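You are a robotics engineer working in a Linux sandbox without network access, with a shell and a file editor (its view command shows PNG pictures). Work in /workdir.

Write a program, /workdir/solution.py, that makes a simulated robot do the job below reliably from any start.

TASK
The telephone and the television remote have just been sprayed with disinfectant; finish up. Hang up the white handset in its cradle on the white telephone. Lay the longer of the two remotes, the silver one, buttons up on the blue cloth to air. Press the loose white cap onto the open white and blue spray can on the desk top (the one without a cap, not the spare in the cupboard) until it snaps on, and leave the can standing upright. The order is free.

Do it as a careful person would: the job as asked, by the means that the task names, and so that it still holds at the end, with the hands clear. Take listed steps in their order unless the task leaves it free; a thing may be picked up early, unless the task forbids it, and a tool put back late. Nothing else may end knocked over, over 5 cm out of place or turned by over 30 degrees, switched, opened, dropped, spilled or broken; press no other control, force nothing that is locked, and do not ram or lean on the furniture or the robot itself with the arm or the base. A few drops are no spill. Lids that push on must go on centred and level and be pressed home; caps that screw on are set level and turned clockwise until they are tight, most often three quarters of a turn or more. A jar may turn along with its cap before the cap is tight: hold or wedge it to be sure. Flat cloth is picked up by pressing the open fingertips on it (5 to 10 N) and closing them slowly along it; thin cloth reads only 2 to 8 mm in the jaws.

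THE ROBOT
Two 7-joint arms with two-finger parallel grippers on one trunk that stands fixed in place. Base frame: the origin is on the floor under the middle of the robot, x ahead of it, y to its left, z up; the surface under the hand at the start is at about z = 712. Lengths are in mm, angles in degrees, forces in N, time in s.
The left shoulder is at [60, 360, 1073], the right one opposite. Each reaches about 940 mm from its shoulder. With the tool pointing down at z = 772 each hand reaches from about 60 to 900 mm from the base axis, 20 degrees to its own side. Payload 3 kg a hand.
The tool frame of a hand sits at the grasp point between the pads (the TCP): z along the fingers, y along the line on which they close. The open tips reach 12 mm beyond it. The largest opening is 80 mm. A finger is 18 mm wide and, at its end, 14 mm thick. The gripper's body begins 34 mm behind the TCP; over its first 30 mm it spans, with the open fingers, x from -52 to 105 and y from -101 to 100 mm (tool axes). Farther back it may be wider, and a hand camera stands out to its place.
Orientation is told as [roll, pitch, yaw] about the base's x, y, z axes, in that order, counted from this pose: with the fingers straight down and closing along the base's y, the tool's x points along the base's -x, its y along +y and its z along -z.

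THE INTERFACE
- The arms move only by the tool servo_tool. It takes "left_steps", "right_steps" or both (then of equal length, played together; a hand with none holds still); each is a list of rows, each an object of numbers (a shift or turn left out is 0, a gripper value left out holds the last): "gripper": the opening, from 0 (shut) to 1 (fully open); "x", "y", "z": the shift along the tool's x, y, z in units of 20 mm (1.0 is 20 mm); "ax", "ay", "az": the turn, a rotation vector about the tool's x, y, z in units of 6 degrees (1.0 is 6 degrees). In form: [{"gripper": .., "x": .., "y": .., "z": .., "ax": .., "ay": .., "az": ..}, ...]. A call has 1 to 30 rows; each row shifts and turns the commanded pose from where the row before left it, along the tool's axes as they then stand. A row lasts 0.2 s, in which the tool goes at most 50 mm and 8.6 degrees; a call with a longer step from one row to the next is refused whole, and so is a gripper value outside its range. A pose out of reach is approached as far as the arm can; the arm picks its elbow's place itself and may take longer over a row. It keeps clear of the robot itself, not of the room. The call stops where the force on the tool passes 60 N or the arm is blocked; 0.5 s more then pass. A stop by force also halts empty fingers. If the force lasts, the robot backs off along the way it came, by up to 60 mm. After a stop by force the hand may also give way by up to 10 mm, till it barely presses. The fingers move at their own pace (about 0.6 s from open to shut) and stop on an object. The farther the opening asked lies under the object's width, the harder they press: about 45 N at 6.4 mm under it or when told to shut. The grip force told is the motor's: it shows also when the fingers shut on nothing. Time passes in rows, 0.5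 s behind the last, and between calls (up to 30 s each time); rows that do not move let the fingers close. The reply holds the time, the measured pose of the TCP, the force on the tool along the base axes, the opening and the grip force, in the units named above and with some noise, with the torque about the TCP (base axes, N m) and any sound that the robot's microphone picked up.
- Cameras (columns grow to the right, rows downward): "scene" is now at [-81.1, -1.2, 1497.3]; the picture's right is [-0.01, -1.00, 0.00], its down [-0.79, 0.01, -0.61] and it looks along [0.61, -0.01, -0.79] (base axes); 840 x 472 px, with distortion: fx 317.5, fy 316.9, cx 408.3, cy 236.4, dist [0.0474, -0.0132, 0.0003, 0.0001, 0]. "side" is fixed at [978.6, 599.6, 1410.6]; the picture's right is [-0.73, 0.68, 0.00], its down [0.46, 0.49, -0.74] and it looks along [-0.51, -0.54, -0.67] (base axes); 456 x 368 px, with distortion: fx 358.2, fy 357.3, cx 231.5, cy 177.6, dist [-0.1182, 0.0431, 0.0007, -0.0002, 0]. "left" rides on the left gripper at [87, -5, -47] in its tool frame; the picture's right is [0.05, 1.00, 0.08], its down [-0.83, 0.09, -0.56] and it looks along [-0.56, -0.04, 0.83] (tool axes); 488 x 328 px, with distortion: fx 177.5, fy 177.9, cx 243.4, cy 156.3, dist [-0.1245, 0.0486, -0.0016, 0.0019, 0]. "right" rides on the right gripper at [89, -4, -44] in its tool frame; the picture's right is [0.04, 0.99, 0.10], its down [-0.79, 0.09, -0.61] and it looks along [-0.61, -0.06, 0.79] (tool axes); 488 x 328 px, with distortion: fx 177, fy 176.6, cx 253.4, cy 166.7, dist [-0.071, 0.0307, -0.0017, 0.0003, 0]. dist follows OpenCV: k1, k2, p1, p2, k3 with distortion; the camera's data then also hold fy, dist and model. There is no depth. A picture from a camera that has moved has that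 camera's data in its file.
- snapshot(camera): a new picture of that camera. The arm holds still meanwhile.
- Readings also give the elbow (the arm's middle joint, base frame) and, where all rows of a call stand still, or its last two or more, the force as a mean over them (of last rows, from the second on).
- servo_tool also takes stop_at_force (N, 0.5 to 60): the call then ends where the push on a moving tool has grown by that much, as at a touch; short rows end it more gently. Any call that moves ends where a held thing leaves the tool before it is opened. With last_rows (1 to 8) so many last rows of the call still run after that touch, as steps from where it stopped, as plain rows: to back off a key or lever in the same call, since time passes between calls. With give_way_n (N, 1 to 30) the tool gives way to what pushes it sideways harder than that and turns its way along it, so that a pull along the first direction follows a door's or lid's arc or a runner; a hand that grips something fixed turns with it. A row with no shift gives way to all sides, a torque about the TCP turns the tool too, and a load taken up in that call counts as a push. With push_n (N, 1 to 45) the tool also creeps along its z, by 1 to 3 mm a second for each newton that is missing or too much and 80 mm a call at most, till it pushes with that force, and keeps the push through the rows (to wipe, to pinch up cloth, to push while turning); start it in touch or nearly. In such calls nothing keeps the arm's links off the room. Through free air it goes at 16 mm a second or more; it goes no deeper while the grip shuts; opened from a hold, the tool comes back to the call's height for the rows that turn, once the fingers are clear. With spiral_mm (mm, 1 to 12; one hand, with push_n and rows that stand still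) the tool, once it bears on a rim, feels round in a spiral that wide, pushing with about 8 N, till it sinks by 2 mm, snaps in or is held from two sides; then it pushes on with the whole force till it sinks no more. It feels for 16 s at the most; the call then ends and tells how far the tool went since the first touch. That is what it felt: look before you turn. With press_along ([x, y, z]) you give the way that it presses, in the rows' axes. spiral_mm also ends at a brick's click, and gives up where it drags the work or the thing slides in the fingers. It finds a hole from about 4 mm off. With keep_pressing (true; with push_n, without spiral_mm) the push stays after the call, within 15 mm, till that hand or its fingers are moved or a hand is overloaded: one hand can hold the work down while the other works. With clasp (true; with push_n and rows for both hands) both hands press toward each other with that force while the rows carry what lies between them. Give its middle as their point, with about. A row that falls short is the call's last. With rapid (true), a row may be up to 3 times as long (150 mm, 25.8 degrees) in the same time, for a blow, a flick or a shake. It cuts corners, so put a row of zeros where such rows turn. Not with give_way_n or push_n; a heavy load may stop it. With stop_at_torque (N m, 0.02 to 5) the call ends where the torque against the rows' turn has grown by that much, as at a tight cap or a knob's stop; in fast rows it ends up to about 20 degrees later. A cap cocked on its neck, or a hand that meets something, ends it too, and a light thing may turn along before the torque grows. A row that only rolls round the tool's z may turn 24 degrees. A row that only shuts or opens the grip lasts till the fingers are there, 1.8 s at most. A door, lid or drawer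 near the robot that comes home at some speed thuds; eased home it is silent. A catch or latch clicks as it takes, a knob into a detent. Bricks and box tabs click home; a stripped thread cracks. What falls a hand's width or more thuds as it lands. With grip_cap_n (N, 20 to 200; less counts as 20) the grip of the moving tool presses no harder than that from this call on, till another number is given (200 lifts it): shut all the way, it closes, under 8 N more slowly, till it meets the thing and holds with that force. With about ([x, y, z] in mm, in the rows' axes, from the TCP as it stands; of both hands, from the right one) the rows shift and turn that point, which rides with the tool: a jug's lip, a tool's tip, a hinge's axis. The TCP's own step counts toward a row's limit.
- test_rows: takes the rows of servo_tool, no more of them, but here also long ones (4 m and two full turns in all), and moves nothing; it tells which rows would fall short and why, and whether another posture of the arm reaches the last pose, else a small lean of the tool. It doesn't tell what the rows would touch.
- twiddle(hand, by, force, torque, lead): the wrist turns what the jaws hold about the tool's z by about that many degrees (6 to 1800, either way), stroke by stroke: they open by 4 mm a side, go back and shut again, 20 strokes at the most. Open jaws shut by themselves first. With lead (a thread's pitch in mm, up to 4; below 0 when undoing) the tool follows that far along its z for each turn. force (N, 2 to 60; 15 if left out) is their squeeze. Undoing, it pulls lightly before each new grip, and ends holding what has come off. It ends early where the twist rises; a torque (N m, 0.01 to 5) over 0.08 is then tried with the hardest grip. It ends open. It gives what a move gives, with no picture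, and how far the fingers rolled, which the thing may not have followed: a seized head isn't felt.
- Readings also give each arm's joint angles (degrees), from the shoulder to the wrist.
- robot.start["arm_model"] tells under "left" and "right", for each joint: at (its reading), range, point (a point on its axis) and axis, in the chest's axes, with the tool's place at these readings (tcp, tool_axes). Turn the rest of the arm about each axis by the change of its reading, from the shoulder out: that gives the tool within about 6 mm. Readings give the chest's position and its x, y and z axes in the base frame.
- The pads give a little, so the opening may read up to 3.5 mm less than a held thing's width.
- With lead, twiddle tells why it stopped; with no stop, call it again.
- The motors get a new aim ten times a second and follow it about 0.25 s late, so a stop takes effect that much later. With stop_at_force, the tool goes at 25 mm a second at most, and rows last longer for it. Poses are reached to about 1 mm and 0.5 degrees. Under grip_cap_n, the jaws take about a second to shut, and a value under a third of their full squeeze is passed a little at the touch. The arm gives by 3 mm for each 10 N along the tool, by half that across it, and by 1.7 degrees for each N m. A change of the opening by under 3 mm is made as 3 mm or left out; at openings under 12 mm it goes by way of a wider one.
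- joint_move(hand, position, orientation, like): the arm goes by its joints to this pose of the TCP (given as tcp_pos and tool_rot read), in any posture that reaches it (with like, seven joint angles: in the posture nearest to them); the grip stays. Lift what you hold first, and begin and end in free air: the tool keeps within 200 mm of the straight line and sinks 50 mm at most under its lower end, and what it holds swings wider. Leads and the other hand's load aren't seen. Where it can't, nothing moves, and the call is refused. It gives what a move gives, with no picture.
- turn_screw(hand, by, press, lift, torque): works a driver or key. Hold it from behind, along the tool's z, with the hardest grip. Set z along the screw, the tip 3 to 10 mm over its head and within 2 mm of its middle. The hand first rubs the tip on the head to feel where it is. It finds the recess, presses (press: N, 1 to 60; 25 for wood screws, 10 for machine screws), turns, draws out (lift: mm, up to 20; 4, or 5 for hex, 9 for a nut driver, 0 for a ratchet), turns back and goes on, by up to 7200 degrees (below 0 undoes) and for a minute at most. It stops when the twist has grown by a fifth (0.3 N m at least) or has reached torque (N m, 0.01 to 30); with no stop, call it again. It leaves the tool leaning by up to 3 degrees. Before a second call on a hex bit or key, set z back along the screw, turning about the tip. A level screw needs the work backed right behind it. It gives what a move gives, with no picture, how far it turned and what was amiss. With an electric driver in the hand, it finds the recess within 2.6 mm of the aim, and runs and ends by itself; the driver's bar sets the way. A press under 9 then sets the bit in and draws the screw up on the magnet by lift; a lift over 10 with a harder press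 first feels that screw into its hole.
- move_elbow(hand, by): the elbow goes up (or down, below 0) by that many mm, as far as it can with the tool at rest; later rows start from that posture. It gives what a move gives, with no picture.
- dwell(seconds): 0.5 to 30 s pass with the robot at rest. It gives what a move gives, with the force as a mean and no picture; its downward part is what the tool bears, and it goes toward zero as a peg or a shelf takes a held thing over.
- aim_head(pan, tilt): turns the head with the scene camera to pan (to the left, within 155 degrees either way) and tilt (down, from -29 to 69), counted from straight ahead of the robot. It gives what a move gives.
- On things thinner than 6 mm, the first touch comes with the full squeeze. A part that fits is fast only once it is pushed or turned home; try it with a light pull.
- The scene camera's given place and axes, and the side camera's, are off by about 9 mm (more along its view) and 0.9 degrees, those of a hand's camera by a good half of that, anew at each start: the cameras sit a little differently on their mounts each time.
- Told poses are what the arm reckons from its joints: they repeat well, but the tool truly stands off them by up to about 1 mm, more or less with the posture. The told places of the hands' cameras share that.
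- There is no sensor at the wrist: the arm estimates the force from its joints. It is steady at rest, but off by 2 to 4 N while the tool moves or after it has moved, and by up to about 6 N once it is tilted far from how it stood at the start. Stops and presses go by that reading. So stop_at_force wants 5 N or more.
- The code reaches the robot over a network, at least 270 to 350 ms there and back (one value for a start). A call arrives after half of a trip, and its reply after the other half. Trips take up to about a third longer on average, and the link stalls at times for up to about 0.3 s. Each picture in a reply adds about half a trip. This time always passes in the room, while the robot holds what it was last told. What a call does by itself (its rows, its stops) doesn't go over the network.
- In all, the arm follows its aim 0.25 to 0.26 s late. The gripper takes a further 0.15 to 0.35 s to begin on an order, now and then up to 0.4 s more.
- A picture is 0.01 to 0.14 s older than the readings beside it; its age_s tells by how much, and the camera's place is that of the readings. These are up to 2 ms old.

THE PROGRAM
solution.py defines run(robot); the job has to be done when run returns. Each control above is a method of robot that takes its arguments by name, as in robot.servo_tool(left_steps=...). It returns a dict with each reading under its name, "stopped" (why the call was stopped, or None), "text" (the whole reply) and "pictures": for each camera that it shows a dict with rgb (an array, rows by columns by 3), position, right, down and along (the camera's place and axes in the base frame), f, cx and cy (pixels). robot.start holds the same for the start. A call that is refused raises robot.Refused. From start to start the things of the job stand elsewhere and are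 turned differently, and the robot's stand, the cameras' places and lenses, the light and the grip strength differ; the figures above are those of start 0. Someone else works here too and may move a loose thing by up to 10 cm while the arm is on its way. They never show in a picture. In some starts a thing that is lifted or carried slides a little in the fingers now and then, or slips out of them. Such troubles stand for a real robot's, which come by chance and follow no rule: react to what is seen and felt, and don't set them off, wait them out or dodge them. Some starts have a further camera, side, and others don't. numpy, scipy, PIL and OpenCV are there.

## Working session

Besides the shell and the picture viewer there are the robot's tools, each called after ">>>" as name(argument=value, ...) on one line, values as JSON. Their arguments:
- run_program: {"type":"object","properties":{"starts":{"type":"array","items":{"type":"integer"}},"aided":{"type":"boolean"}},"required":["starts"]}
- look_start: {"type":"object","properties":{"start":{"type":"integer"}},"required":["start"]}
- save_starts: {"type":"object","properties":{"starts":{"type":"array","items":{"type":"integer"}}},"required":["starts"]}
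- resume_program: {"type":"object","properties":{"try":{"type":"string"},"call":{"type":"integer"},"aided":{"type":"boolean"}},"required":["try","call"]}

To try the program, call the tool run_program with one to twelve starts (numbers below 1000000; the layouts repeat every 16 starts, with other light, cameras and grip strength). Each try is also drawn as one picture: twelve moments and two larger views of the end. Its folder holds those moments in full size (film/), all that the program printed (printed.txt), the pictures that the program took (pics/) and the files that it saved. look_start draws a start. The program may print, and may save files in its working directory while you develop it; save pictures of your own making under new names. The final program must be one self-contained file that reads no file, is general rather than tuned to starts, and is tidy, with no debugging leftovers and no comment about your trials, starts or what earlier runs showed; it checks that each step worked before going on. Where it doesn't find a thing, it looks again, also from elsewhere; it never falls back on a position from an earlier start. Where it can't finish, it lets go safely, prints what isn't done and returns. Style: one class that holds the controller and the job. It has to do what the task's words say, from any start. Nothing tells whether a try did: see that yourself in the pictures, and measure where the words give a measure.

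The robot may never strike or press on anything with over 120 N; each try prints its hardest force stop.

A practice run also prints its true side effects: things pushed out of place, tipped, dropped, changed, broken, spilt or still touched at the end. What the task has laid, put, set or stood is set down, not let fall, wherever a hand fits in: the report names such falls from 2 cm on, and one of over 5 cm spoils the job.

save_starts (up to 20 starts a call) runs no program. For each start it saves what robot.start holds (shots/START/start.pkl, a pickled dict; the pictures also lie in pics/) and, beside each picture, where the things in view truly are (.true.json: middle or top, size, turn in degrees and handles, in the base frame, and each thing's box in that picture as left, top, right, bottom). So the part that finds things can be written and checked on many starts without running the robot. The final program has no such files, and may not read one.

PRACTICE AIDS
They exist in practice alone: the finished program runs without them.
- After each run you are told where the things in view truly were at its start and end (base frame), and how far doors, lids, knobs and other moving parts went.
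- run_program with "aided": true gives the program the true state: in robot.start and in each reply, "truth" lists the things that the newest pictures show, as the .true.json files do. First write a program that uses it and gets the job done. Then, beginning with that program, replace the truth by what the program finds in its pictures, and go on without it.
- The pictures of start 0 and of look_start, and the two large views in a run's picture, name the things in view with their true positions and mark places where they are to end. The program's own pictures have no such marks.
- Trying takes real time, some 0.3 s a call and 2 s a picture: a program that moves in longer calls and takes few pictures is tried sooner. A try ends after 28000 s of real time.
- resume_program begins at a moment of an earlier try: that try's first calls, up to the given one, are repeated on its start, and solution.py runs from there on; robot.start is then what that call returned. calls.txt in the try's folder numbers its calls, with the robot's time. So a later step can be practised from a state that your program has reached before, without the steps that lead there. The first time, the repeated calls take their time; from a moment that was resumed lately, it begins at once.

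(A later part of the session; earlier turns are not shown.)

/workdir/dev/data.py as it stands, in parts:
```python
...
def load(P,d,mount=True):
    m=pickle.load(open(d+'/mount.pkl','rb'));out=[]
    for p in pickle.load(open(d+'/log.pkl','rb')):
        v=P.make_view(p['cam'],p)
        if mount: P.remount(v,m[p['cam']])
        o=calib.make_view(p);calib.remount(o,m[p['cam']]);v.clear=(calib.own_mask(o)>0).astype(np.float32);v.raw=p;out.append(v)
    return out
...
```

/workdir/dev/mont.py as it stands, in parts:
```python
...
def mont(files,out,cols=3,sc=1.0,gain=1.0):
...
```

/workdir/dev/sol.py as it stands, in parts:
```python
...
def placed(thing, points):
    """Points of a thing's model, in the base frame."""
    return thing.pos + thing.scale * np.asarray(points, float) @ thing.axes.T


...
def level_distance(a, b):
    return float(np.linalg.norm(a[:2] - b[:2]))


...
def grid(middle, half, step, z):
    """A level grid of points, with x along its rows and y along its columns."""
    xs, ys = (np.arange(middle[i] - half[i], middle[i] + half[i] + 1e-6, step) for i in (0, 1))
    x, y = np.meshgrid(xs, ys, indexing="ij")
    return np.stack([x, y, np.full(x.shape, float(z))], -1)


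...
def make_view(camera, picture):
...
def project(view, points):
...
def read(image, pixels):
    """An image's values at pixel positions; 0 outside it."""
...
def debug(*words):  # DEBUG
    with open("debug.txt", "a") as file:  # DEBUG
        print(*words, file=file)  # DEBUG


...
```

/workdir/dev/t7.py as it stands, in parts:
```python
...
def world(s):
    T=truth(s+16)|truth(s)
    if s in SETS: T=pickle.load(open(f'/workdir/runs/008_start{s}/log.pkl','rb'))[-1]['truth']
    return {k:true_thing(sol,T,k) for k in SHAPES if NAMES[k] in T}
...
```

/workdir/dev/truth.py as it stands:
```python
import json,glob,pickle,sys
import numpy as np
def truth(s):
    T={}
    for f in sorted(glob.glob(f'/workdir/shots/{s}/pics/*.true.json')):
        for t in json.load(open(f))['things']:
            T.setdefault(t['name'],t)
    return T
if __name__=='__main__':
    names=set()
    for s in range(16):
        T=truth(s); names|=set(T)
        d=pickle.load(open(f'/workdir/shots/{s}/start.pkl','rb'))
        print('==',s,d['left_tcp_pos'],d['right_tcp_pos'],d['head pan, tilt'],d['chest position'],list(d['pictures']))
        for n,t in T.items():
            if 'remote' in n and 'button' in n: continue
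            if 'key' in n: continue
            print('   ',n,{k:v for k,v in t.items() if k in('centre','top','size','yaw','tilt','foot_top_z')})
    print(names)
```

View /workdir/runs/013_start2/film.png

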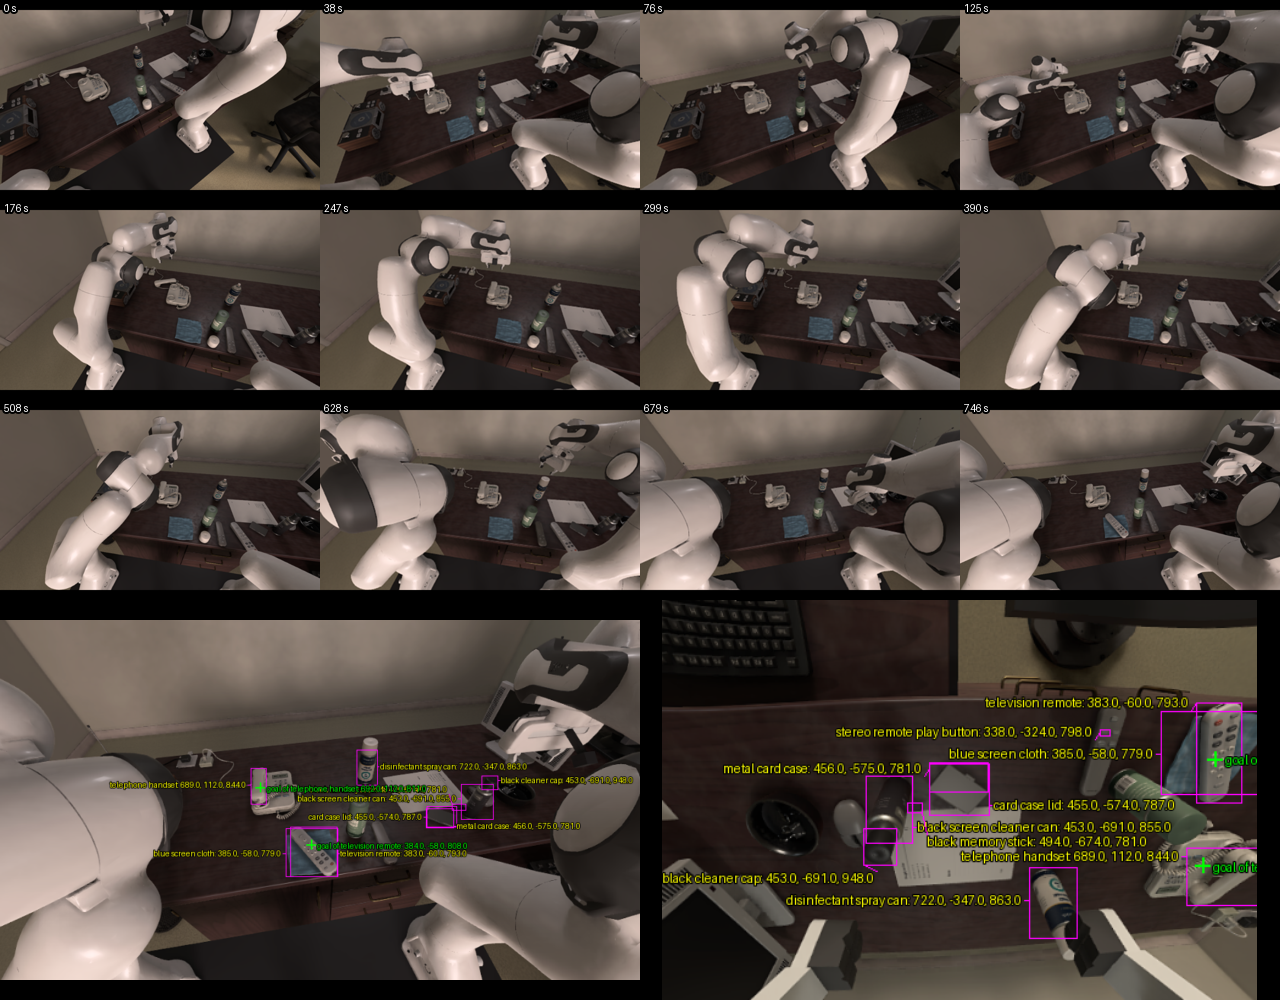

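```bash
cd /workdir && ls runs/013_start2/pics/*.png | sed -n 12,32p | xargs -n1 basename | tr '\n' ' '; cat dev/mont.py; f=($(ls runs/013_start2/pics/*.png)); python dev/mont.py 3 1 1.6 ${f[4]} ${f[15]} ${f[16]} ${f[22]} ${f[23]} ${f[24]} ${f[25]} ${f[26]} ${f[28]}
```

```text
043_right.png 047_right.png 051_right.png 055_right.png 066_left.png 070_left.png 073_left.png 090_left.png 094_left.png 097_left.png 101_scene.png 107_left.png 110_left.png 114_left.png 128_left.png 131_left.png 147_left.png 150_left.png 154_left.png 157_scene.png 162_left.png import cv2,sys,numpy as np
def mont(files,out,cols=3,sc=1.0,gain=1.0):
    ims=[cv2.imread(f) if isinstance(f,str) else f for f in files]
    ims=[cv2.resize(i,None,fx=sc,fy=sc,interpolation=cv2.INTER_CUBIC if sc>1 else cv2.INTER_AREA) for i in ims]
    h=max(i.shape[0] for i in ims);w=max(i.shape[1] for i in ims)
    rows=(len(ims)+cols-1)//cols
    M=np.zeros((rows*h,cols*w,3),np.uint8)
    for k,i in enumerate(ims):
        M[k//cols*h:k//cols*h+i.shape[0],k%cols*w:k%cols*w+i.shape[1]]=np.clip(i*float(gain),0,255)
    cv2.imwrite(out,M)
if __name__=='__main__':
    mont(sys.argv[4:],'/workdir/dev/v.png',int(sys.argv[1]),float(sys.argv[2]),float(sys.argv[3]))
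```

View /workdir/dev/v.png

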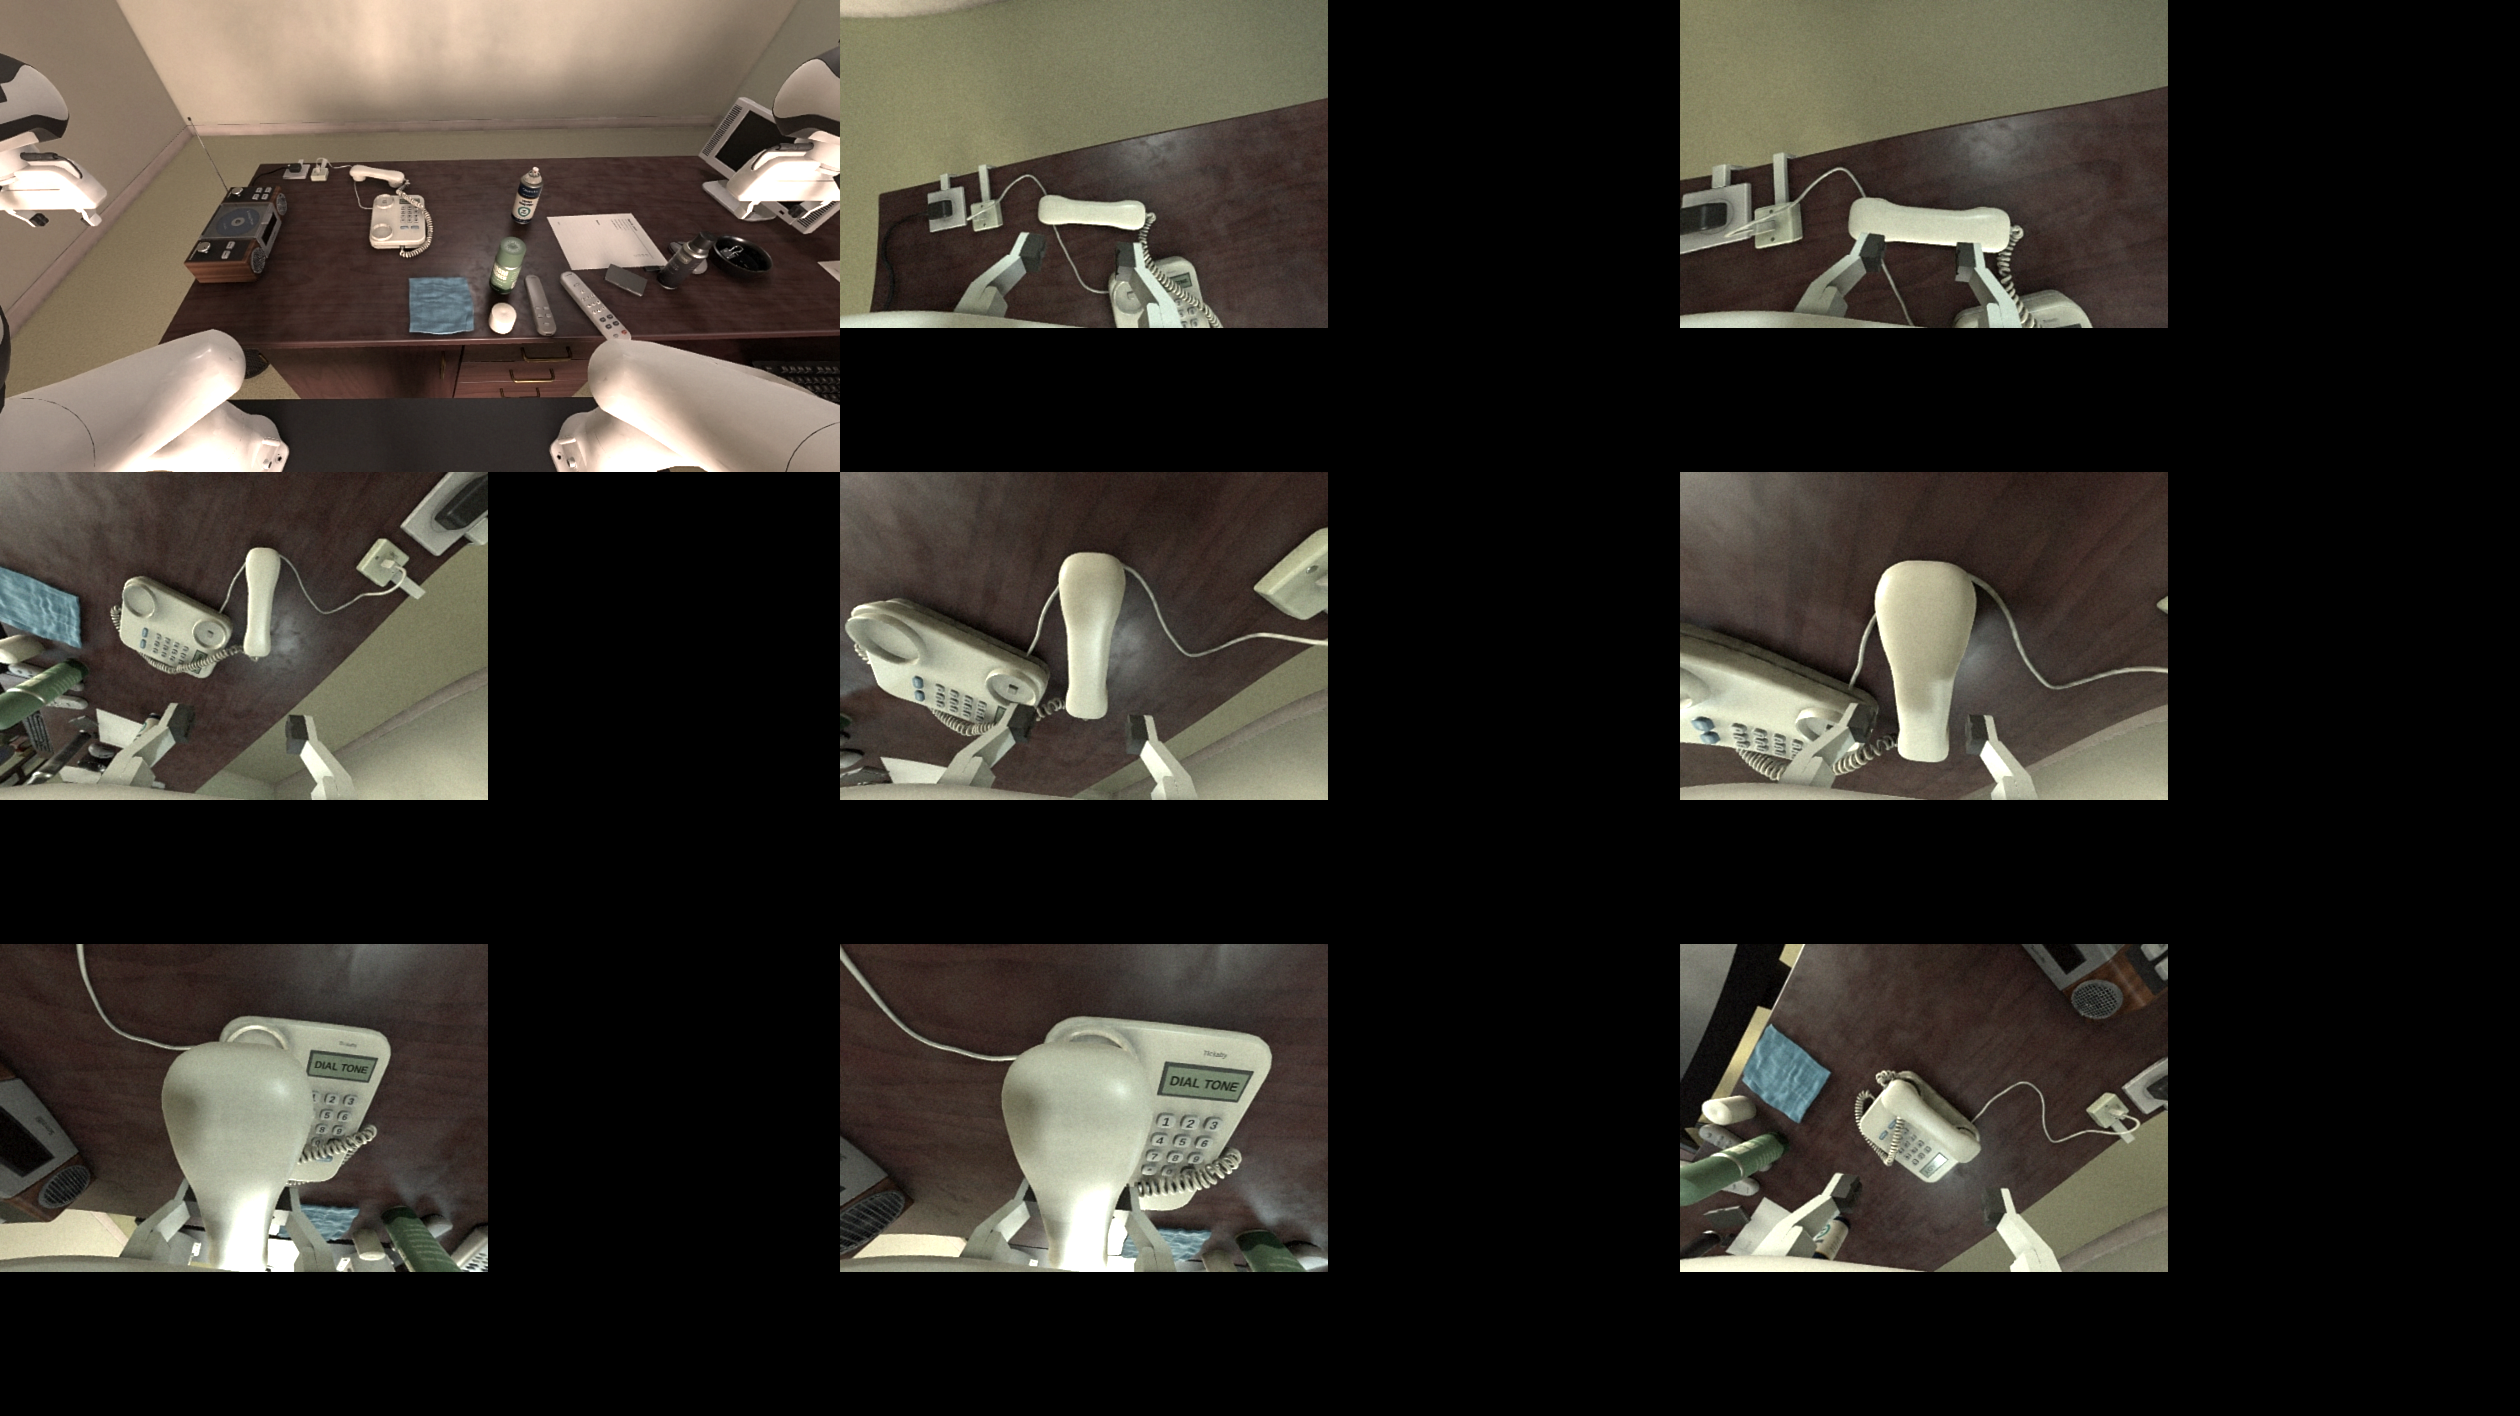

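```bash
cd /workdir && grep -v "^find\|^bear" runs/013_start3/debug.txt | cut -c1-150 | head -32; echo; grep -v "^find\|^bear" runs/013_start5/debug.txt | cut -c1-150 | head -50
cat > dev/pm.py <<'E'
# usage: pm.py run cols scale gain call-numbers... (nearest picture at or after each call); all resized to 488x328
import sys,glob,cv2,numpy as np
sys.path.insert(0,'/workdir/dev')
from mont import mont
fs=sorted(glob.glob(f'/workdir/runs/{sys.argv[1]}/pics/*.png'))
if len(sys.argv)==2:
    T={l.split()[0]:l.split()[1] for l in open(f'/workdir/runs/{sys.argv[1]}/calls.txt')}
    print(' '.join(f.split('/')[-1][:5]+':'+T.get(str(int(f.split('/')[-1][:3])),'0').split('.')[0] for f in fs)); sys.exit()
ims=[]
for n in sys.argv[5:]:
    f=[f for f in fs if int(f.split('/')[-1].split('_')[0])>=int(n)][0]
    i=cv2.imread(f)
    if i.shape[1]>600: i=i[90:418,176:664]
    i=i.copy(); cv2.putText(i,f.split('/')[-1][:-4],(5,15),0,0.5,(0,255,255),1); ims.append(i)
mont(ims,'/workdir/dev/v.png',int(sys.argv[2]),float(sys.argv[3]),float(sys.argv[4]))
E
python dev/pm.py 013_start3 | cut -c1-600;  python dev/pm.py 013_start5 | cut -c1-600
```

```text
plan handset True right cost 35 at [ 0.  0. 31.] 38.48335736654316 [-14.   0.   0.] [-14.   0.   0.] to [710.  18. 711.] None 661 675
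in place? 84.3 handset [ 100.1 -487.9  -33.3] 0.0 set() None
follow handset [ 769.3 -162.1  710.4] [-0.7  0.2  0. ] -13.8 lean 0.0 0.94 143
follow handset [ 770.  -162.4  710.4] [ 0.8 -0.2  0. ] -14.1 lean 0.0 0.91 215
follow handset [ 769.5 -162.2  710.4] [-0.5  0.2  0. ] -14.0 lean 0.0 0.94 255
take handset 38.5 38.5 63.8 [ 0.   0.1 -0.5]
load [ 0.1  0.1 -0.8] [-0.   0.   0.2] 0.99 0.98
load [-0.   0.1  0.4] [-0.   0.1  0. ] 0.93 0.91
put 145.3 handset True [-0.2 -0.2 15.4] [1.9, -1.6, 0.4]
load [-0.2  0.1 -0.2] [-0.  -0.1 -0. ] 0.95 0.95
put 153.4 handset True [ 0.5  0.3 15.4] [-0.8, -0.9, -0.4]
load [ 0.3 -0.3 -0.1] [ 0.   0.1 -0. ] 0.94 0.94
put 161.5 handset True [ 0.1  0.3 15.7] [1.4, -2.0, 0.0]
follow handset [711.7  19.5 749.7] [ 1.8  1.7 -0.3] -16.4 lean 0.7 0.12 442
in place? 198.7 handset [  45.  -296.7  -30.9] 0.0 set() None
plan handset True left cost 3 at [ 0.  0. 31.] 38.48335736654316 [-24.   0.   0.] [1. 0. 0.] to [670. 326. 744.] phone 657 531
in place? 206.7 handset [  45.  -296.7  -30.9] 0.0 set() None
follow handset [716.7  27.8 712.8] [ 1.8 -1.1  0. ] -22.6 lean 0.0 0.75 137
follow handset [716.7  27.6 712.8] [ 0.  -0.2  0. ] -23.0 lean 0.0 0.45 225
follow handset [716.6  29.3 712.8] [-0.2  1.7  0. ] -24.0 lean 0.0 0.37 290
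take handset 20.5 38.5 63.8 [-0.4  0.   0.2]
TROUBLE 246.1 the fingers did not close properly on the handset
follow handset [714.6  30.7 717. ] [-2.1  1.3  4.2] -24.1 lean 0.2 0.31 371
TROUBLE 342.6 the handset is not to be seen
missed right 351.3 [ 5.   1.2 -0.4] [ 0.1 -0.5  0.1] [ 330. -600. 1150.]
TROUBLE 413.1 the handset is not to be seen
TROUBLE 481.0 the handset is not to be seen
TROUBLE 548.8 the handset is not to be seen
TROUBLE 616.6 the handset is not to be seen
plan cap True right cost 15 at [ 0.  0. 26.] 54.18051629236997 [0. 0. 0.] [20.  0.  0.] to [ 583. -135.  851.] can 408 482
in place? 625.1 cap [-247.3  161.7 -140.3] 0.0 set() None
follow cap [335.8  26.  710.8] [-0.3 -0.4  0. ] 0.0 lean 0.0 1.0 52

plan handset True left cost 14 at [15.  0. 30.] 37.34701786023445 [-80.   0.   0.] [-175.    0.    0.] to [618. 307. 732.] phone 437 498
in place? 101.2 handset [-126.2 -223.9  -32.2] 0.0 set() None
follow handset [492.3  82.7 699.7] [ 0.1 -0.1  0. ] 99.9 lean 0.0 0.99 114
follow handset [492.2  83.2 699.7] [-0.1  0.4  0. ] 99.9 lean 0.0 0.99 176
follow handset [492.6  83.2 699.7] [ 0.4 -0.   0. ] 99.8 lean 0.0 1.0 217
take handset 36.8 37.3 53.8 [ 0.1 -0.6  0.2]
load [ 0.2  0.4 -5. ] [0.  1.1 0.3] 0.58 0.58
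follow phone [621.8 264.  700.5] [0.5 0.5 0. ] 4.6 lean 0.0 0.99 92
load [-0.2 -0.   0.3] [ 0.   0.4 -0.1] 0.51 0.51
follow phone [621.9 264.1 700.5] [0.5 0.5 0. ] 4.6 lean 0.0 0.99 166
put 154.5 handset True [ 0.1  0.6 17.9] [-1.5, -1.8, -2.4]
load [0.3 0.  0.7] [-0.   0.3  0.1] 0.54 0.54
follow phone [621.8 264.2 700.5] [0.5 0.6 0. ] 4.6 lean 0.0 1.0 156
put 163.0 handset True [-0.2 -0.1 17.1] [0.9, -1.1, 0.4]
load [-0.1 -0.1 -0.1] [-0.  -0.1 -0.1] 0.54 0.53
follow phone [621.9 264.  700.5] [0.6 0.4 0. ] 4.7 lean 0.0 1.0 158
put 171.3 handset True [ 0.2 -0.1 17.4] [-0.8, 0.2, -0.7]
TROUBLE 174.6 the handset does not go into its seat
load [-2.4  0.1 -6.7] [0.  0.8 0.1] 0.61 0.25
follow handset [494.4  83.  744.5] [ 0.3  0.4 -0.3] 99.4 lean 0.8 0.07 380
follow phone [621.1 263.8 701. ] [-0.3  0.3  0.4] 4.6 lean 0.4 1.0 411
in place? 257.9 handset [-120.7 -233.2  -32. ] 0.0 set() None
plan handset True left cost 49 at [ 0.  0. 54.] None [-139.    0.    0.] [-179.    0.    0.] to [558.  74. 700.] None 449 499
in place? 257.9 handset [-120.7 -233.2  -32. ] 0.0 set() None
follow handset [497.9  74.  700.5] [0.3 0.2 0. ] 131.4 lean 0.0 0.94 111
follow handset [497.8  74.2 700.5] [-0.1  0.2  0. ] 131.3 lean 0.0 0.99 167
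follow handset [498.4  74.2 700.5] [ 0.6 -0.1  0. ] 131.3 lean 0.0 0.94 220
follow handset [549.4  73.1 700.6] [-8.1 -0.7  0.7] 98.5 lean 0.4 0.95 331
in place? 327.1 handset [ -68.8 -233.9  -31.8] 0.4 set() None
plan handset True left cost 9 at [ 0.  0. 30.] 37.34701786023445 [-81.   0.   0.] [-175.    0.    0.] to [618. 307. 732.] phone 498 484
in place? 327.1 handset [ -68.8 -233.9  -31.8] 0.4 set() None
follow handset [549.6  73.4 700.6] [0.2 0.3 0. ] 98.6 lean 0.4 0.93 122
follow handset [549.7  73.6 700.6] [0.1 0.2 0. ] 98.4 lean 0.4 0.88 180
follow handset [549.8  73.4 700.6] [ 0.1 -0.1  0. ] 98.4 lean 0.4 0.62 229
take handset 36.8 37.3 54.0 [-0.1  0.1 -0.6]
load [ 0.9 -0.   2.6] [ 0.   4.7 -0.1] 0.71 0.63
follow phone [621.3 264.5 701. ] [0.3 0.7 0. ] 4.5 lean 0.4 1.0 80
load [-0.4  0.2 -0.3] [-0.  -0.1  0.1] 0.64 0.64
follow phone [621.5 264.6 701. ] [0.4 0.8 0. ] 4.6 lean 0.4 0.62 169
heard 381.4 click
put 382.9 handset True [ 0.8  0.5 -0.8] [-1.7, -1.1, 3.7]
eased [620.3 307.8 764.9] [-0.4, -0.5, 1.6]
follow handset [618.5 307.6 732.3] [0.3 0.1 0.7] 4.4 lean 0.2 0.79 365
follow phone [621.3 263.7 700.8] [ 0.2 -0.1 -0.2] 4.6 lean 0.5 0.97 297
in place? 415.3 handset [0.1 0.7 0.1] 0.2 {'handset'} None
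plan cap True left cost 16 at [ 0.  0. 26.] 52.58066988217219 [ -0. -15.   0.] [ 20. -15.  -0.] to [660. -12. 837.] can 371 587
in place? 415.3 cap [-337.4    4.2 -137.4] 0.0 {'handset'} None
follow cap [322.3  -7.7 699.3] [0.1 0.  0. ] 0.0 lean 0.0 1.0 47
follow cap [322.1  -7.4 699.3] [-0.2  0.3  0. ] 0.0 lean 0.0 1.0 75
follow cap [322.2  -7.5 699.3] [ 0.1 -0.1  0. ] 0.0 lean 0.0 0.98 99
000_l:0 000_r:0 000_s:0 000_s:0 008_s:18 012_l:25 018_s:33 022_l:44 026_l:53 030_l:63 034_l:71 041_r:84 045_r:102 049_r:110 053_r:116 060_r:128 064_r:134 068_r:142 082_r:161 086_r:168 093_r:183 100_r:196 118_r:230 121_r:236 125_r:243 128_s:251 136_l:271 139_l:274 143_l:283 161_l:321 165_l:328 168_l:335 171_s:342 176_s:353 179_l:356 182_l:361 186_l:372 189_l:380 195_r:393 198_r:399 201_r:405 205_r:413 212_s:429 215_l:435 218_l:441 221_l:449 225_l:459 230_r:467 233_r:473 237_r:488 240_r:492 245_s:502 248_l:508 251_l:515 254_l:522 258_l:529 263_r:541 266_r:548 270_r:558 273_r:563 278_s:571 281_l:
000_l:0 000_r:0 000_s:0 000_s:0 009_s:20 013_l:28 019_s:40 023_l:48 027_l:56 031_l:68 035_l:75 042_r:99 046_r:107 050_r:117 054_r:122 063_l:137 067_l:148 071_l:153 086_l:174 089_l:179 096_l:196 103_l:215 117_l:242 132_l:273 135_l:280 139_l:287 142_s:298 145_l:304 149_l:311 152_l:317 155_s:323 162_l:335 165_l:342 168_l:347 182_l:370 185_l:375 189_l:382 192_s:387 197_l:397 200_l:404 204_l:411 217_l:435 220_l:438 235_l:465 238_l:472 242_l:478 245_s:483 250_l:491 253_l:501 256_l:507 269_l:529 273_l:541 295_l:587 298_l:591 302_l:598 305_s:604 310_s:614 317_l:628 320_l:635 324_l:0 336_l:0 340_l:0 35
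```

```bash
cd /workdir
python dev/pm.py 013_start3 3 0.9 1.7 18 60 82 100 118 121
```

```text
(no output)
```

View /workdir/dev/v.png

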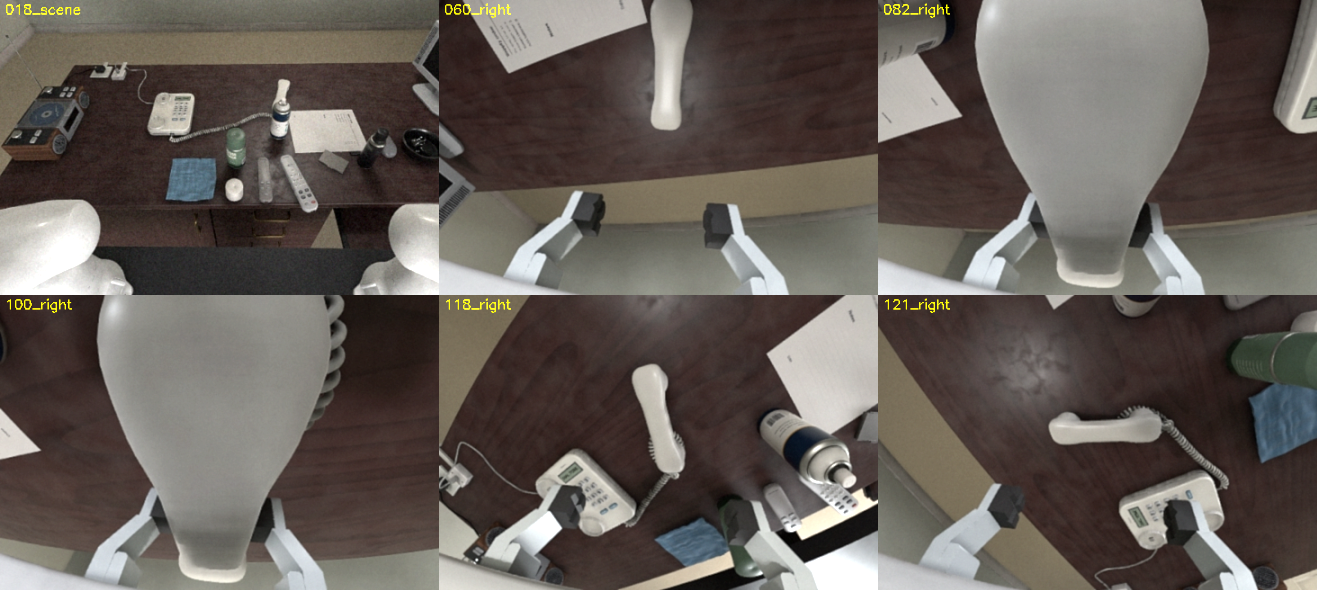

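```bash
cd /workdir && python dev/pm.py 013_start5 3 0.9 1.7 19 86 103 135 217 238
```

```text
(no output)
```

View /workdir/dev/v.png

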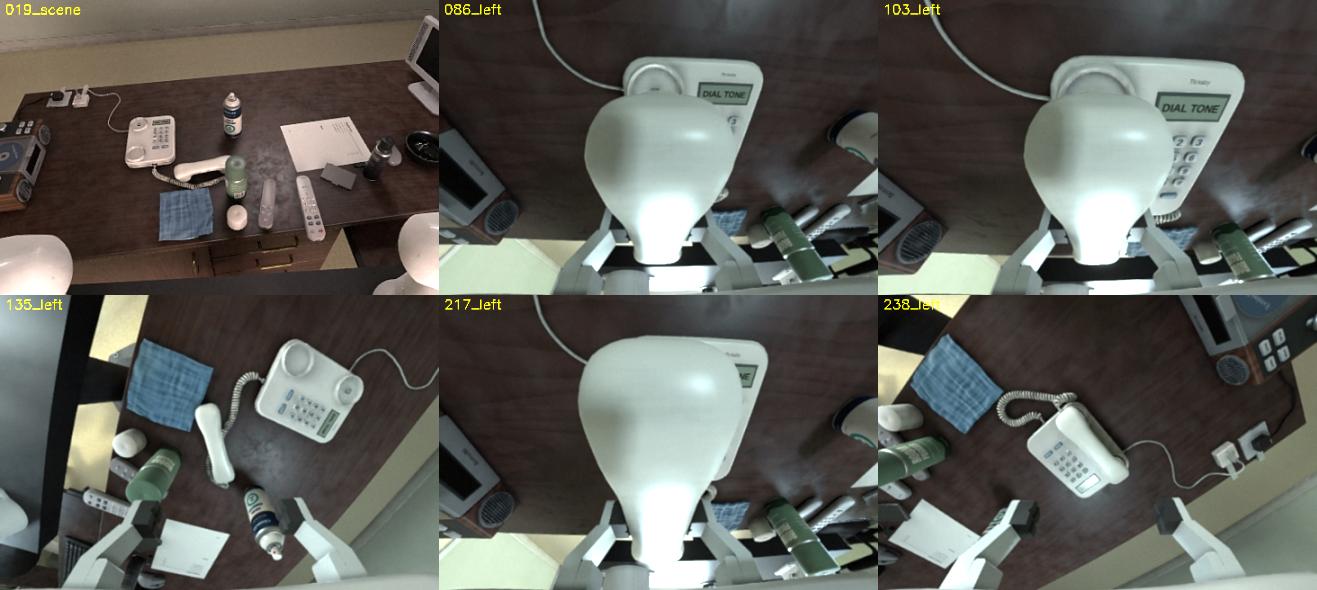

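```bash
cd /workdir
cat dev/data.py; python - <<'E'
import json,glob
for s in (2,3,5):
    for f in glob.glob(f'/workdir/shots/{s}/**/*scene.true.json',recursive=True):
        T=json.load(open(f)); T=T if isinstance(T,list) else T.get('things',T)
        for t in T:
            if 'cord' in t['name']: print(s,t)
E
```

```text
import pickle,numpy as np,cv2,glob
import calib
np.set_printoptions(suppress=True,precision=2,linewidth=200)
NAMES=dict(cap='white spray cap',can='disinfectant spray can',handset='telephone handset',phone='telephone cradle',remote='television remote',cloth='blue screen cloth');NAMES['green can']='green fogger can';NAMES['black can']='black cleaner cap'
def load(P,d,mount=True):
    m=pickle.load(open(d+'/mount.pkl','rb'));out=[]
    for p in pickle.load(open(d+'/log.pkl','rb')):
        v=P.make_view(p['cam'],p)
        if mount: P.remount(v,m[p['cam']])
        o=calib.make_view(p);calib.remount(o,m[p['cam']]);v.clear=(calib.own_mask(o)>0).astype(np.float32);v.raw=p;out.append(v)
    return out
SETS=[1,2,3,4,5,6,8,9,11,12,14,15]
def true_thing(P,T,kind):
    t=T[NAMES[kind]];desk=T['blue screen cloth']['centre'][2]-3;desk=min(T[NAMES[k]]['foot_top_z'][0] for k in('can','handset','cap') if NAMES[k] in T)
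    s=(T[NAMES['can']]['foot_top_z'][1]-T[NAMES['can']]['foot_top_z'][0])/159
    c=np.array(t.get('centre',t.get('top')),float);yaw=t.get('yaw',0)+(90 if kind in('handset','phone') else 0);R=P.turn([0,0,yaw]);c[2]=desk
    if kind=='phone': c-=R@[0.6*s,44*s,0]
    if kind=='handset': c+=R@[1.5,0,0]
    return P.Record(kind=kind,pos=c,axes=R,scale=s)
```

```bash
cd /workdir && cat dev/t7.py | head -40; cat > dev/t9.py <<'E'
import sys,pickle; sys.path.insert(0,'/workdir/dev')
import numpy as np, cv2, sol
from t7 import world
from mont import mont
ims=[]
for s in range(16):
    st=pickle.load(open(f'/workdir/shots/{s}/start.pkl','rb'))
    v=sol.make_view('scene',st['pictures']['scene'])
    W=world(s); W=W if isinstance(W,dict) else W.things
    ph=W['phone']; hs=W['handset']
    g=sol.grid(ph.pos+[0,-130,0],(380,380),2.2,ph.pos[2]+12)
    im=sol.read(v.rgb,sol.project(v,g))[::-1,::-1,::-1]
    im=np.clip(im*200/np.percentile(im,98),0,255).astype(np.uint8).copy()
    d=sol.level_distance(sol.placed(ph,sol.CORD_SOCKET),sol.placed(hs,sol.CORD_PLUG))
    cv2.putText(im,f'{s} d={d/ph.scale:.0f} s={ph.scale:.2f}',(4,14),0,0.45,(0,255,255),1); ims.append(im)
mont(ims,'/workdir/dev/v.png',4)
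E
python dev/t9.py
```

```text
import sol,time
from sol import *
from data import *
from truth import truth
from mont import mont
ims=[]
def world(s):
    T=truth(s+16)|truth(s)
    if s in SETS: T=pickle.load(open(f'/workdir/runs/008_start{s}/log.pkl','rb'))[-1]['truth']
    return {k:true_thing(sol,T,k) for k in SHAPES if NAMES[k] in T}
if __name__=='__main__':
  for s in (2,4,8,13,9,12,14,7):
    W=world(s);im=np.zeros((420,480,3),np.uint8);px=lambda P:(np.c_[(420-P[:,1]),(1080-P[:,0])]*0.55).astype(np.int32)
    for k,t in W.items():
        for part in SHAPES[k]: cv2.polylines(im,[cv2.convexHull(px(placed(t,part)))],True,(255,255,255) if 'green' not in k else (0,255,0))
    t=W['handset'];cv2.circle(im,tuple(px(placed(t,[(-105,0,0)]))[0]),4,(0,255,255),-1)
    for h in SIDE:
        r=np.sqrt(714**2-(t.pos[2]+31+207-1073)**2)+88;cv2.circle(im,tuple(px(SHOULDER[h][None])[0]),int(r*0.55),(0,0,255))
    cv2.putText(im,f"{s} s{t.scale:.2f}",(5,20),0,0.7,(0,255,255));ims.append(im);print(s,t.pos,round(heading(t.axes[:,0])))
  mont(ims,'v.png',4)
```

View /workdir/dev/v.png

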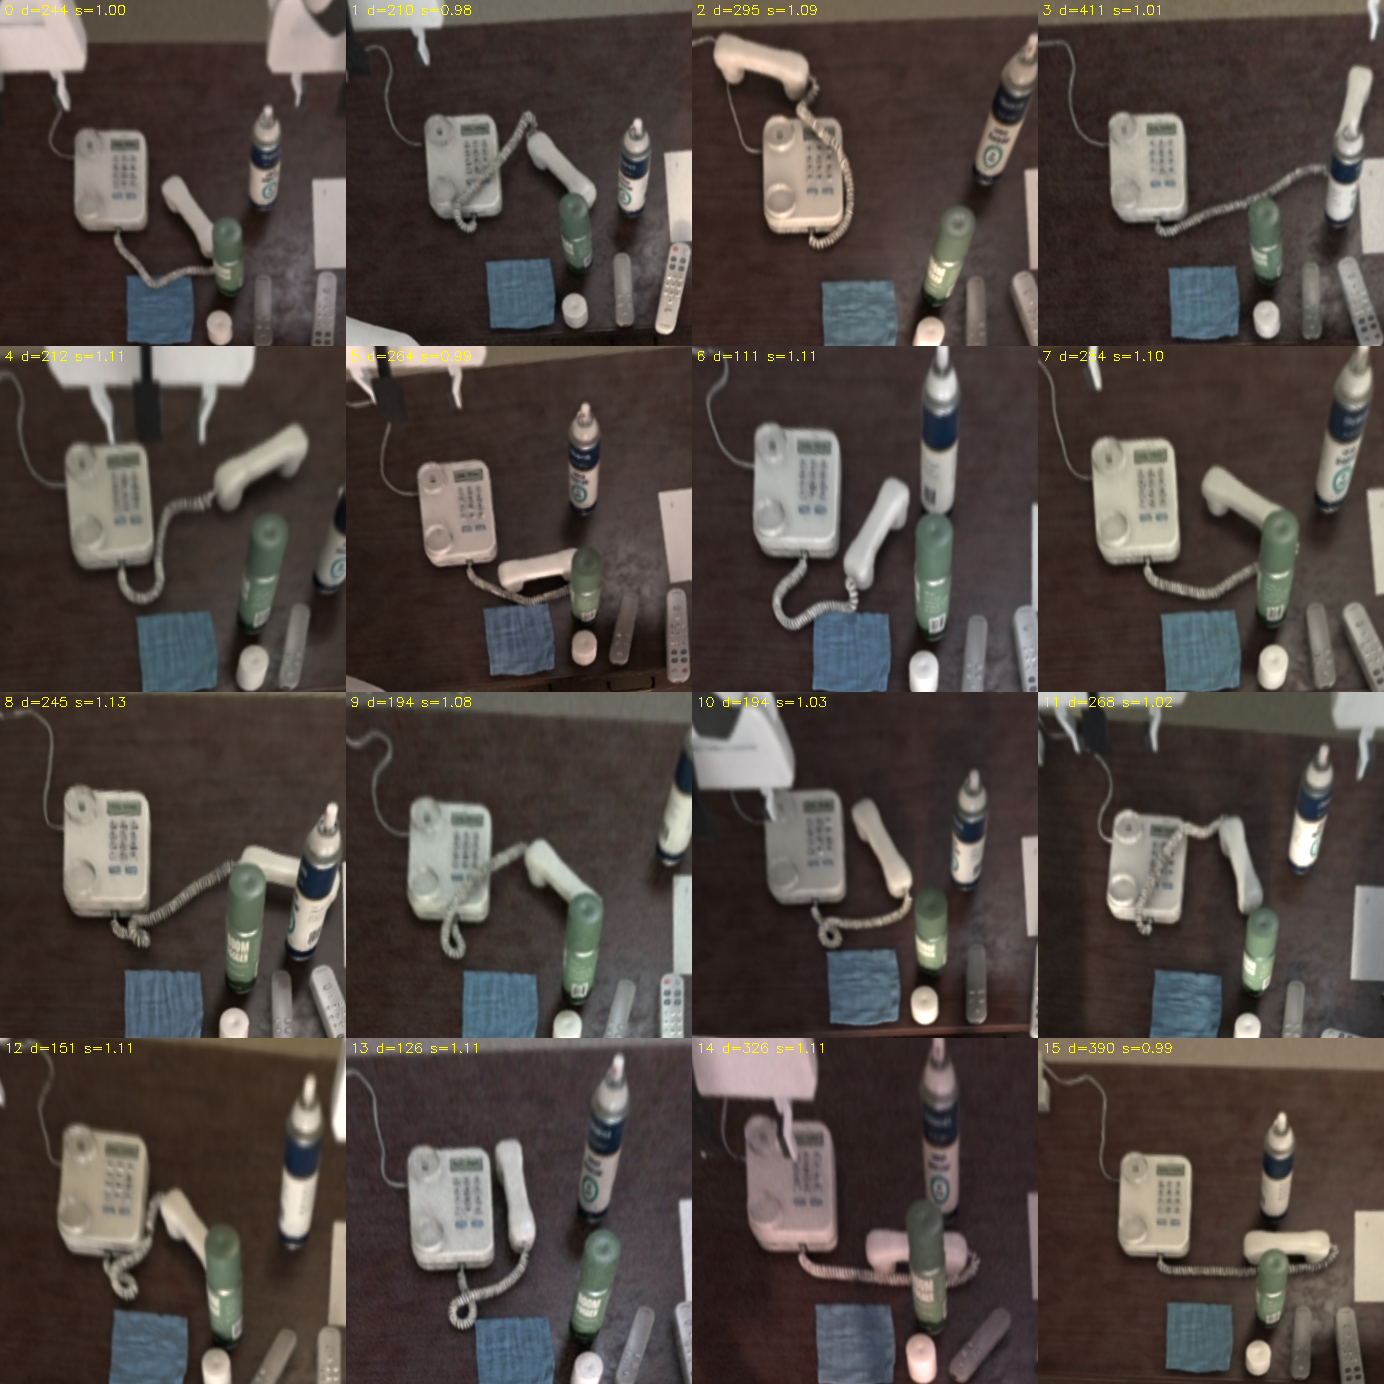

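```bash
cd /workdir && grep -v "^find\|^bear\|^follow\|^in pl" runs/013_start4/debug.txt | cut -c1-150 | head -24; echo; grep -v "^find\|^bear" runs/013_start6/debug.txt | cut -c1-150 | sed -n '1,48p' | grep -v "^follow h\|^in pl"; python dev/pm.py 013_start6 | cut -c120-460
```

```text
plan handset True right cost 64 at [-27.   0.  59.] None [209.  20.   0.] [149.  20.   0.] to [698. -70. 793.] None 686 601
missed right 136.2 [-2.6  1.3  4.5] [ 0.   0.  -0.1] [713. -47. 893.]
plan handset True left cost 14 at [ 0.  0. 34.] 41.723765669779574 [-145.    0.    0.] [5. 0. 0.] to [798. 206. 828.] phone 685 666
take handset 41.2 41.7 38.4 [-0.  -0.3 -0.4]
load [ 0.4 -0.1  0.6] [-0.   0.1  0.1] 0.99 0.98
load [-0.1 -0.1 -0.1] [-0.   0.1  0. ] 0.75 0.75
heard 281.3 click
put 282.7 handset True [ 0.1  0.1 -1. ] [0.5, -0.7, 5.1]
eased [798.5 206.5 862.2] [0.6, -1.5, 1.1]
TROUBLE 316.5 neither hand has a free way to move the cap
TROUBLE 370.1 neither hand has a free way to move the cap
TROUBLE 423.1 neither hand has a free way to move the cap
TROUBLE 475.7 neither hand has a free way to move the cap
TROUBLE 528.7 neither hand has a free way to move the cap
TROUBLE 581.5 neither hand has a free way to move the cap
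TROUBLE 634.0 neither hand has a free way to move the cap
plan remote True right cost 4 at [ 0.  0. 16.] 51.056713253809214 [87. 20.  0.] [36. 20.  0.] to [502.  13. 796.] cloth 350 567
take remote 51.2 51.1 37.9 [-0.2  0.2 -0.1]
load [-0.9 -0.3 -0.1] [-0.  -2.2 -0.6] 0.89 0.89
cloth None
load [ 0.8  0.4 -0.3] [ 0.  -0.2  0.1] 1.0 0.98
cloth [  7.7 -37.5   0. ]
put 709.6 remote True [0.1 0.2 2.3] [-2.7, 0.0, 5.9]

plan handset True left cost 15 at [-16.   0.  34.] 41.71957603950825 [-209.   18.    0.] [-182.   18.    0.] to [906. 279. 816.] phone 655 688
take handset 41.5 41.7 53.3 [-0.5  0.1 -0.3]
load [-1.   0.6  1. ] [ 0.   0.5 -0. ] 0.83 0.81
follow phone [903.1 230.4 781. ] [-0.7 -0.7  0. ] -1.7 lean 0.0 0.97 72
load [ 0.3  0.2 -0.6] [0.  0.8 0.5] 0.55 0.56
follow phone [903.2 230.6 781. ] [-0.6 -0.4  0. ] -1.8 lean 0.0 0.99 130
heard 162.8 click
put 164.2 handset True [ 1.4 -0.7 -0.4] [-1.7, 1.5, 5.1]
eased [891.2 279.9 850.8] [-0.1, 0.7, 3.8]
follow phone [903.8 231.  781. ] [-0.  -0.1  0. ] -1.9 lean 0.7 0.9 357
plan cap True right cost 27 at [ 0.  0. 34.] 58.73677152930767 [140.  45.   0.] [200.  45.  -0.] to [898. -63. 933.] can 474 681
follow cap [526.2 -34.3 781. ] [-0.3  0.   0. ] 0.0 lean 0.0 1.0 35
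follow cap [525.9 -34.5 781. ] [-0.2 -0.2  0. ] 0.0 lean 0.0 1.0 64
follow cap [526.1 -34.5 781. ] [ 0.2 -0.   0. ] 0.0 lean 0.0 1.0 97
take cap 59.5 58.7 52.9 [ 0.5  0.2 -0.2]
load [ 0.4  0.7 -0.3] [0.  0.4 0.3] 1.0 0.96
follow can [898.  -63.1 780.5] [0. 0. 0.] 0.0 lean 0.0 0.0 0
TROUBLE 250.6 the can is no longer where it was
load [-0.  -0.1 -0. ] [ 0.  -0.5 -0.1] 0.91 0.89
load [-0.2  0.5 -0.1] [-0.   0.   0.2] 0.98 0.98
put 283.5 cap True [-0.3  0.9  0.5] [0.4, -0.2, 5.4]
follow cap [526.1 -33.5 782. ] [0.3 0.1 0.4] -0.2 lean 0.1 1.0 138
follow can [898.  -63.2 781.6] [ 0.  -0.1  1.1] 0.0 lean 0.1 0.89 133
plan cap True right cost 28 at [ 0.  0. 34.] 58.73677152930767 [140.  45.   0.] [200.  45.  -0.] to [898. -63. 934.] can 474 681
follow cap [526.2 -33.2 782. ] [0.  0.3 0. ] -0.2 lean 0.1 1.0 35
follow cap [526.3 -33.5 782. ] [ 0.1 -0.3  0. ] -0.2 lean 0.1 1.0 64
follow cap [526.2 -34.  782. ] [-0.  -0.5  0. ] -0.2 lean 0.1 1.0 97
take cap 59.4 58.7 53.2 [ 0.1  0.  -0.5]
load [-0.1  0.5  0.9] [ 0.  -0.5  0.2] 0.96 0.96
follow can [898.  -63.2 781.6] [0. 0. 0.] 0.0 lean 0.1 0.0 0
TROUBLE 401.0 the can is no longer where it was
load [0.4 0.1 0.6] [ 0.  -0.6  0. ] 0.84 0.81
load [-0.1 -0.   0.2] [ 0.   0.1 -0.1] 0.98 0.98
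put 434.1 cap True [-0.4  0.8 -0.9] [-1.2, -4.5, 6.8]
follow cap [525.7 -33.4 781.7] [-0.  -0.2  0.6] -0.6 lean 0.1 1.0 138
follow can [897.9 -63.1 781.8] [-0.   0.1  0.2] -0.0 lean 0.2 0.9 132
plan cap True right cost 27 at [ 0.  0. 34.] 58.73677152930767 [139.  45.   0.] [200.  45.  -0.] to [898. -63. 934.] can 475 681
r:122 056_r:128 067_l:147 071_l:156 074_l:159 089_l:187 093_l:195 109_l:228 113_l:235 116_l:242 120_s:250 128_r:274 132_r:279 135_r:285 149_r:321 157_r:335 160_r:341 178_r:377 181_r:380 184_r:385 188_s:394 192_r:403 195_r:407 199_r:425 202_s:428 208_r:439 212_r:452 215_r:461 228_r:486 236_r:500 239_r:502 256_r:538 259_r:544 262_r:551 265_s
```

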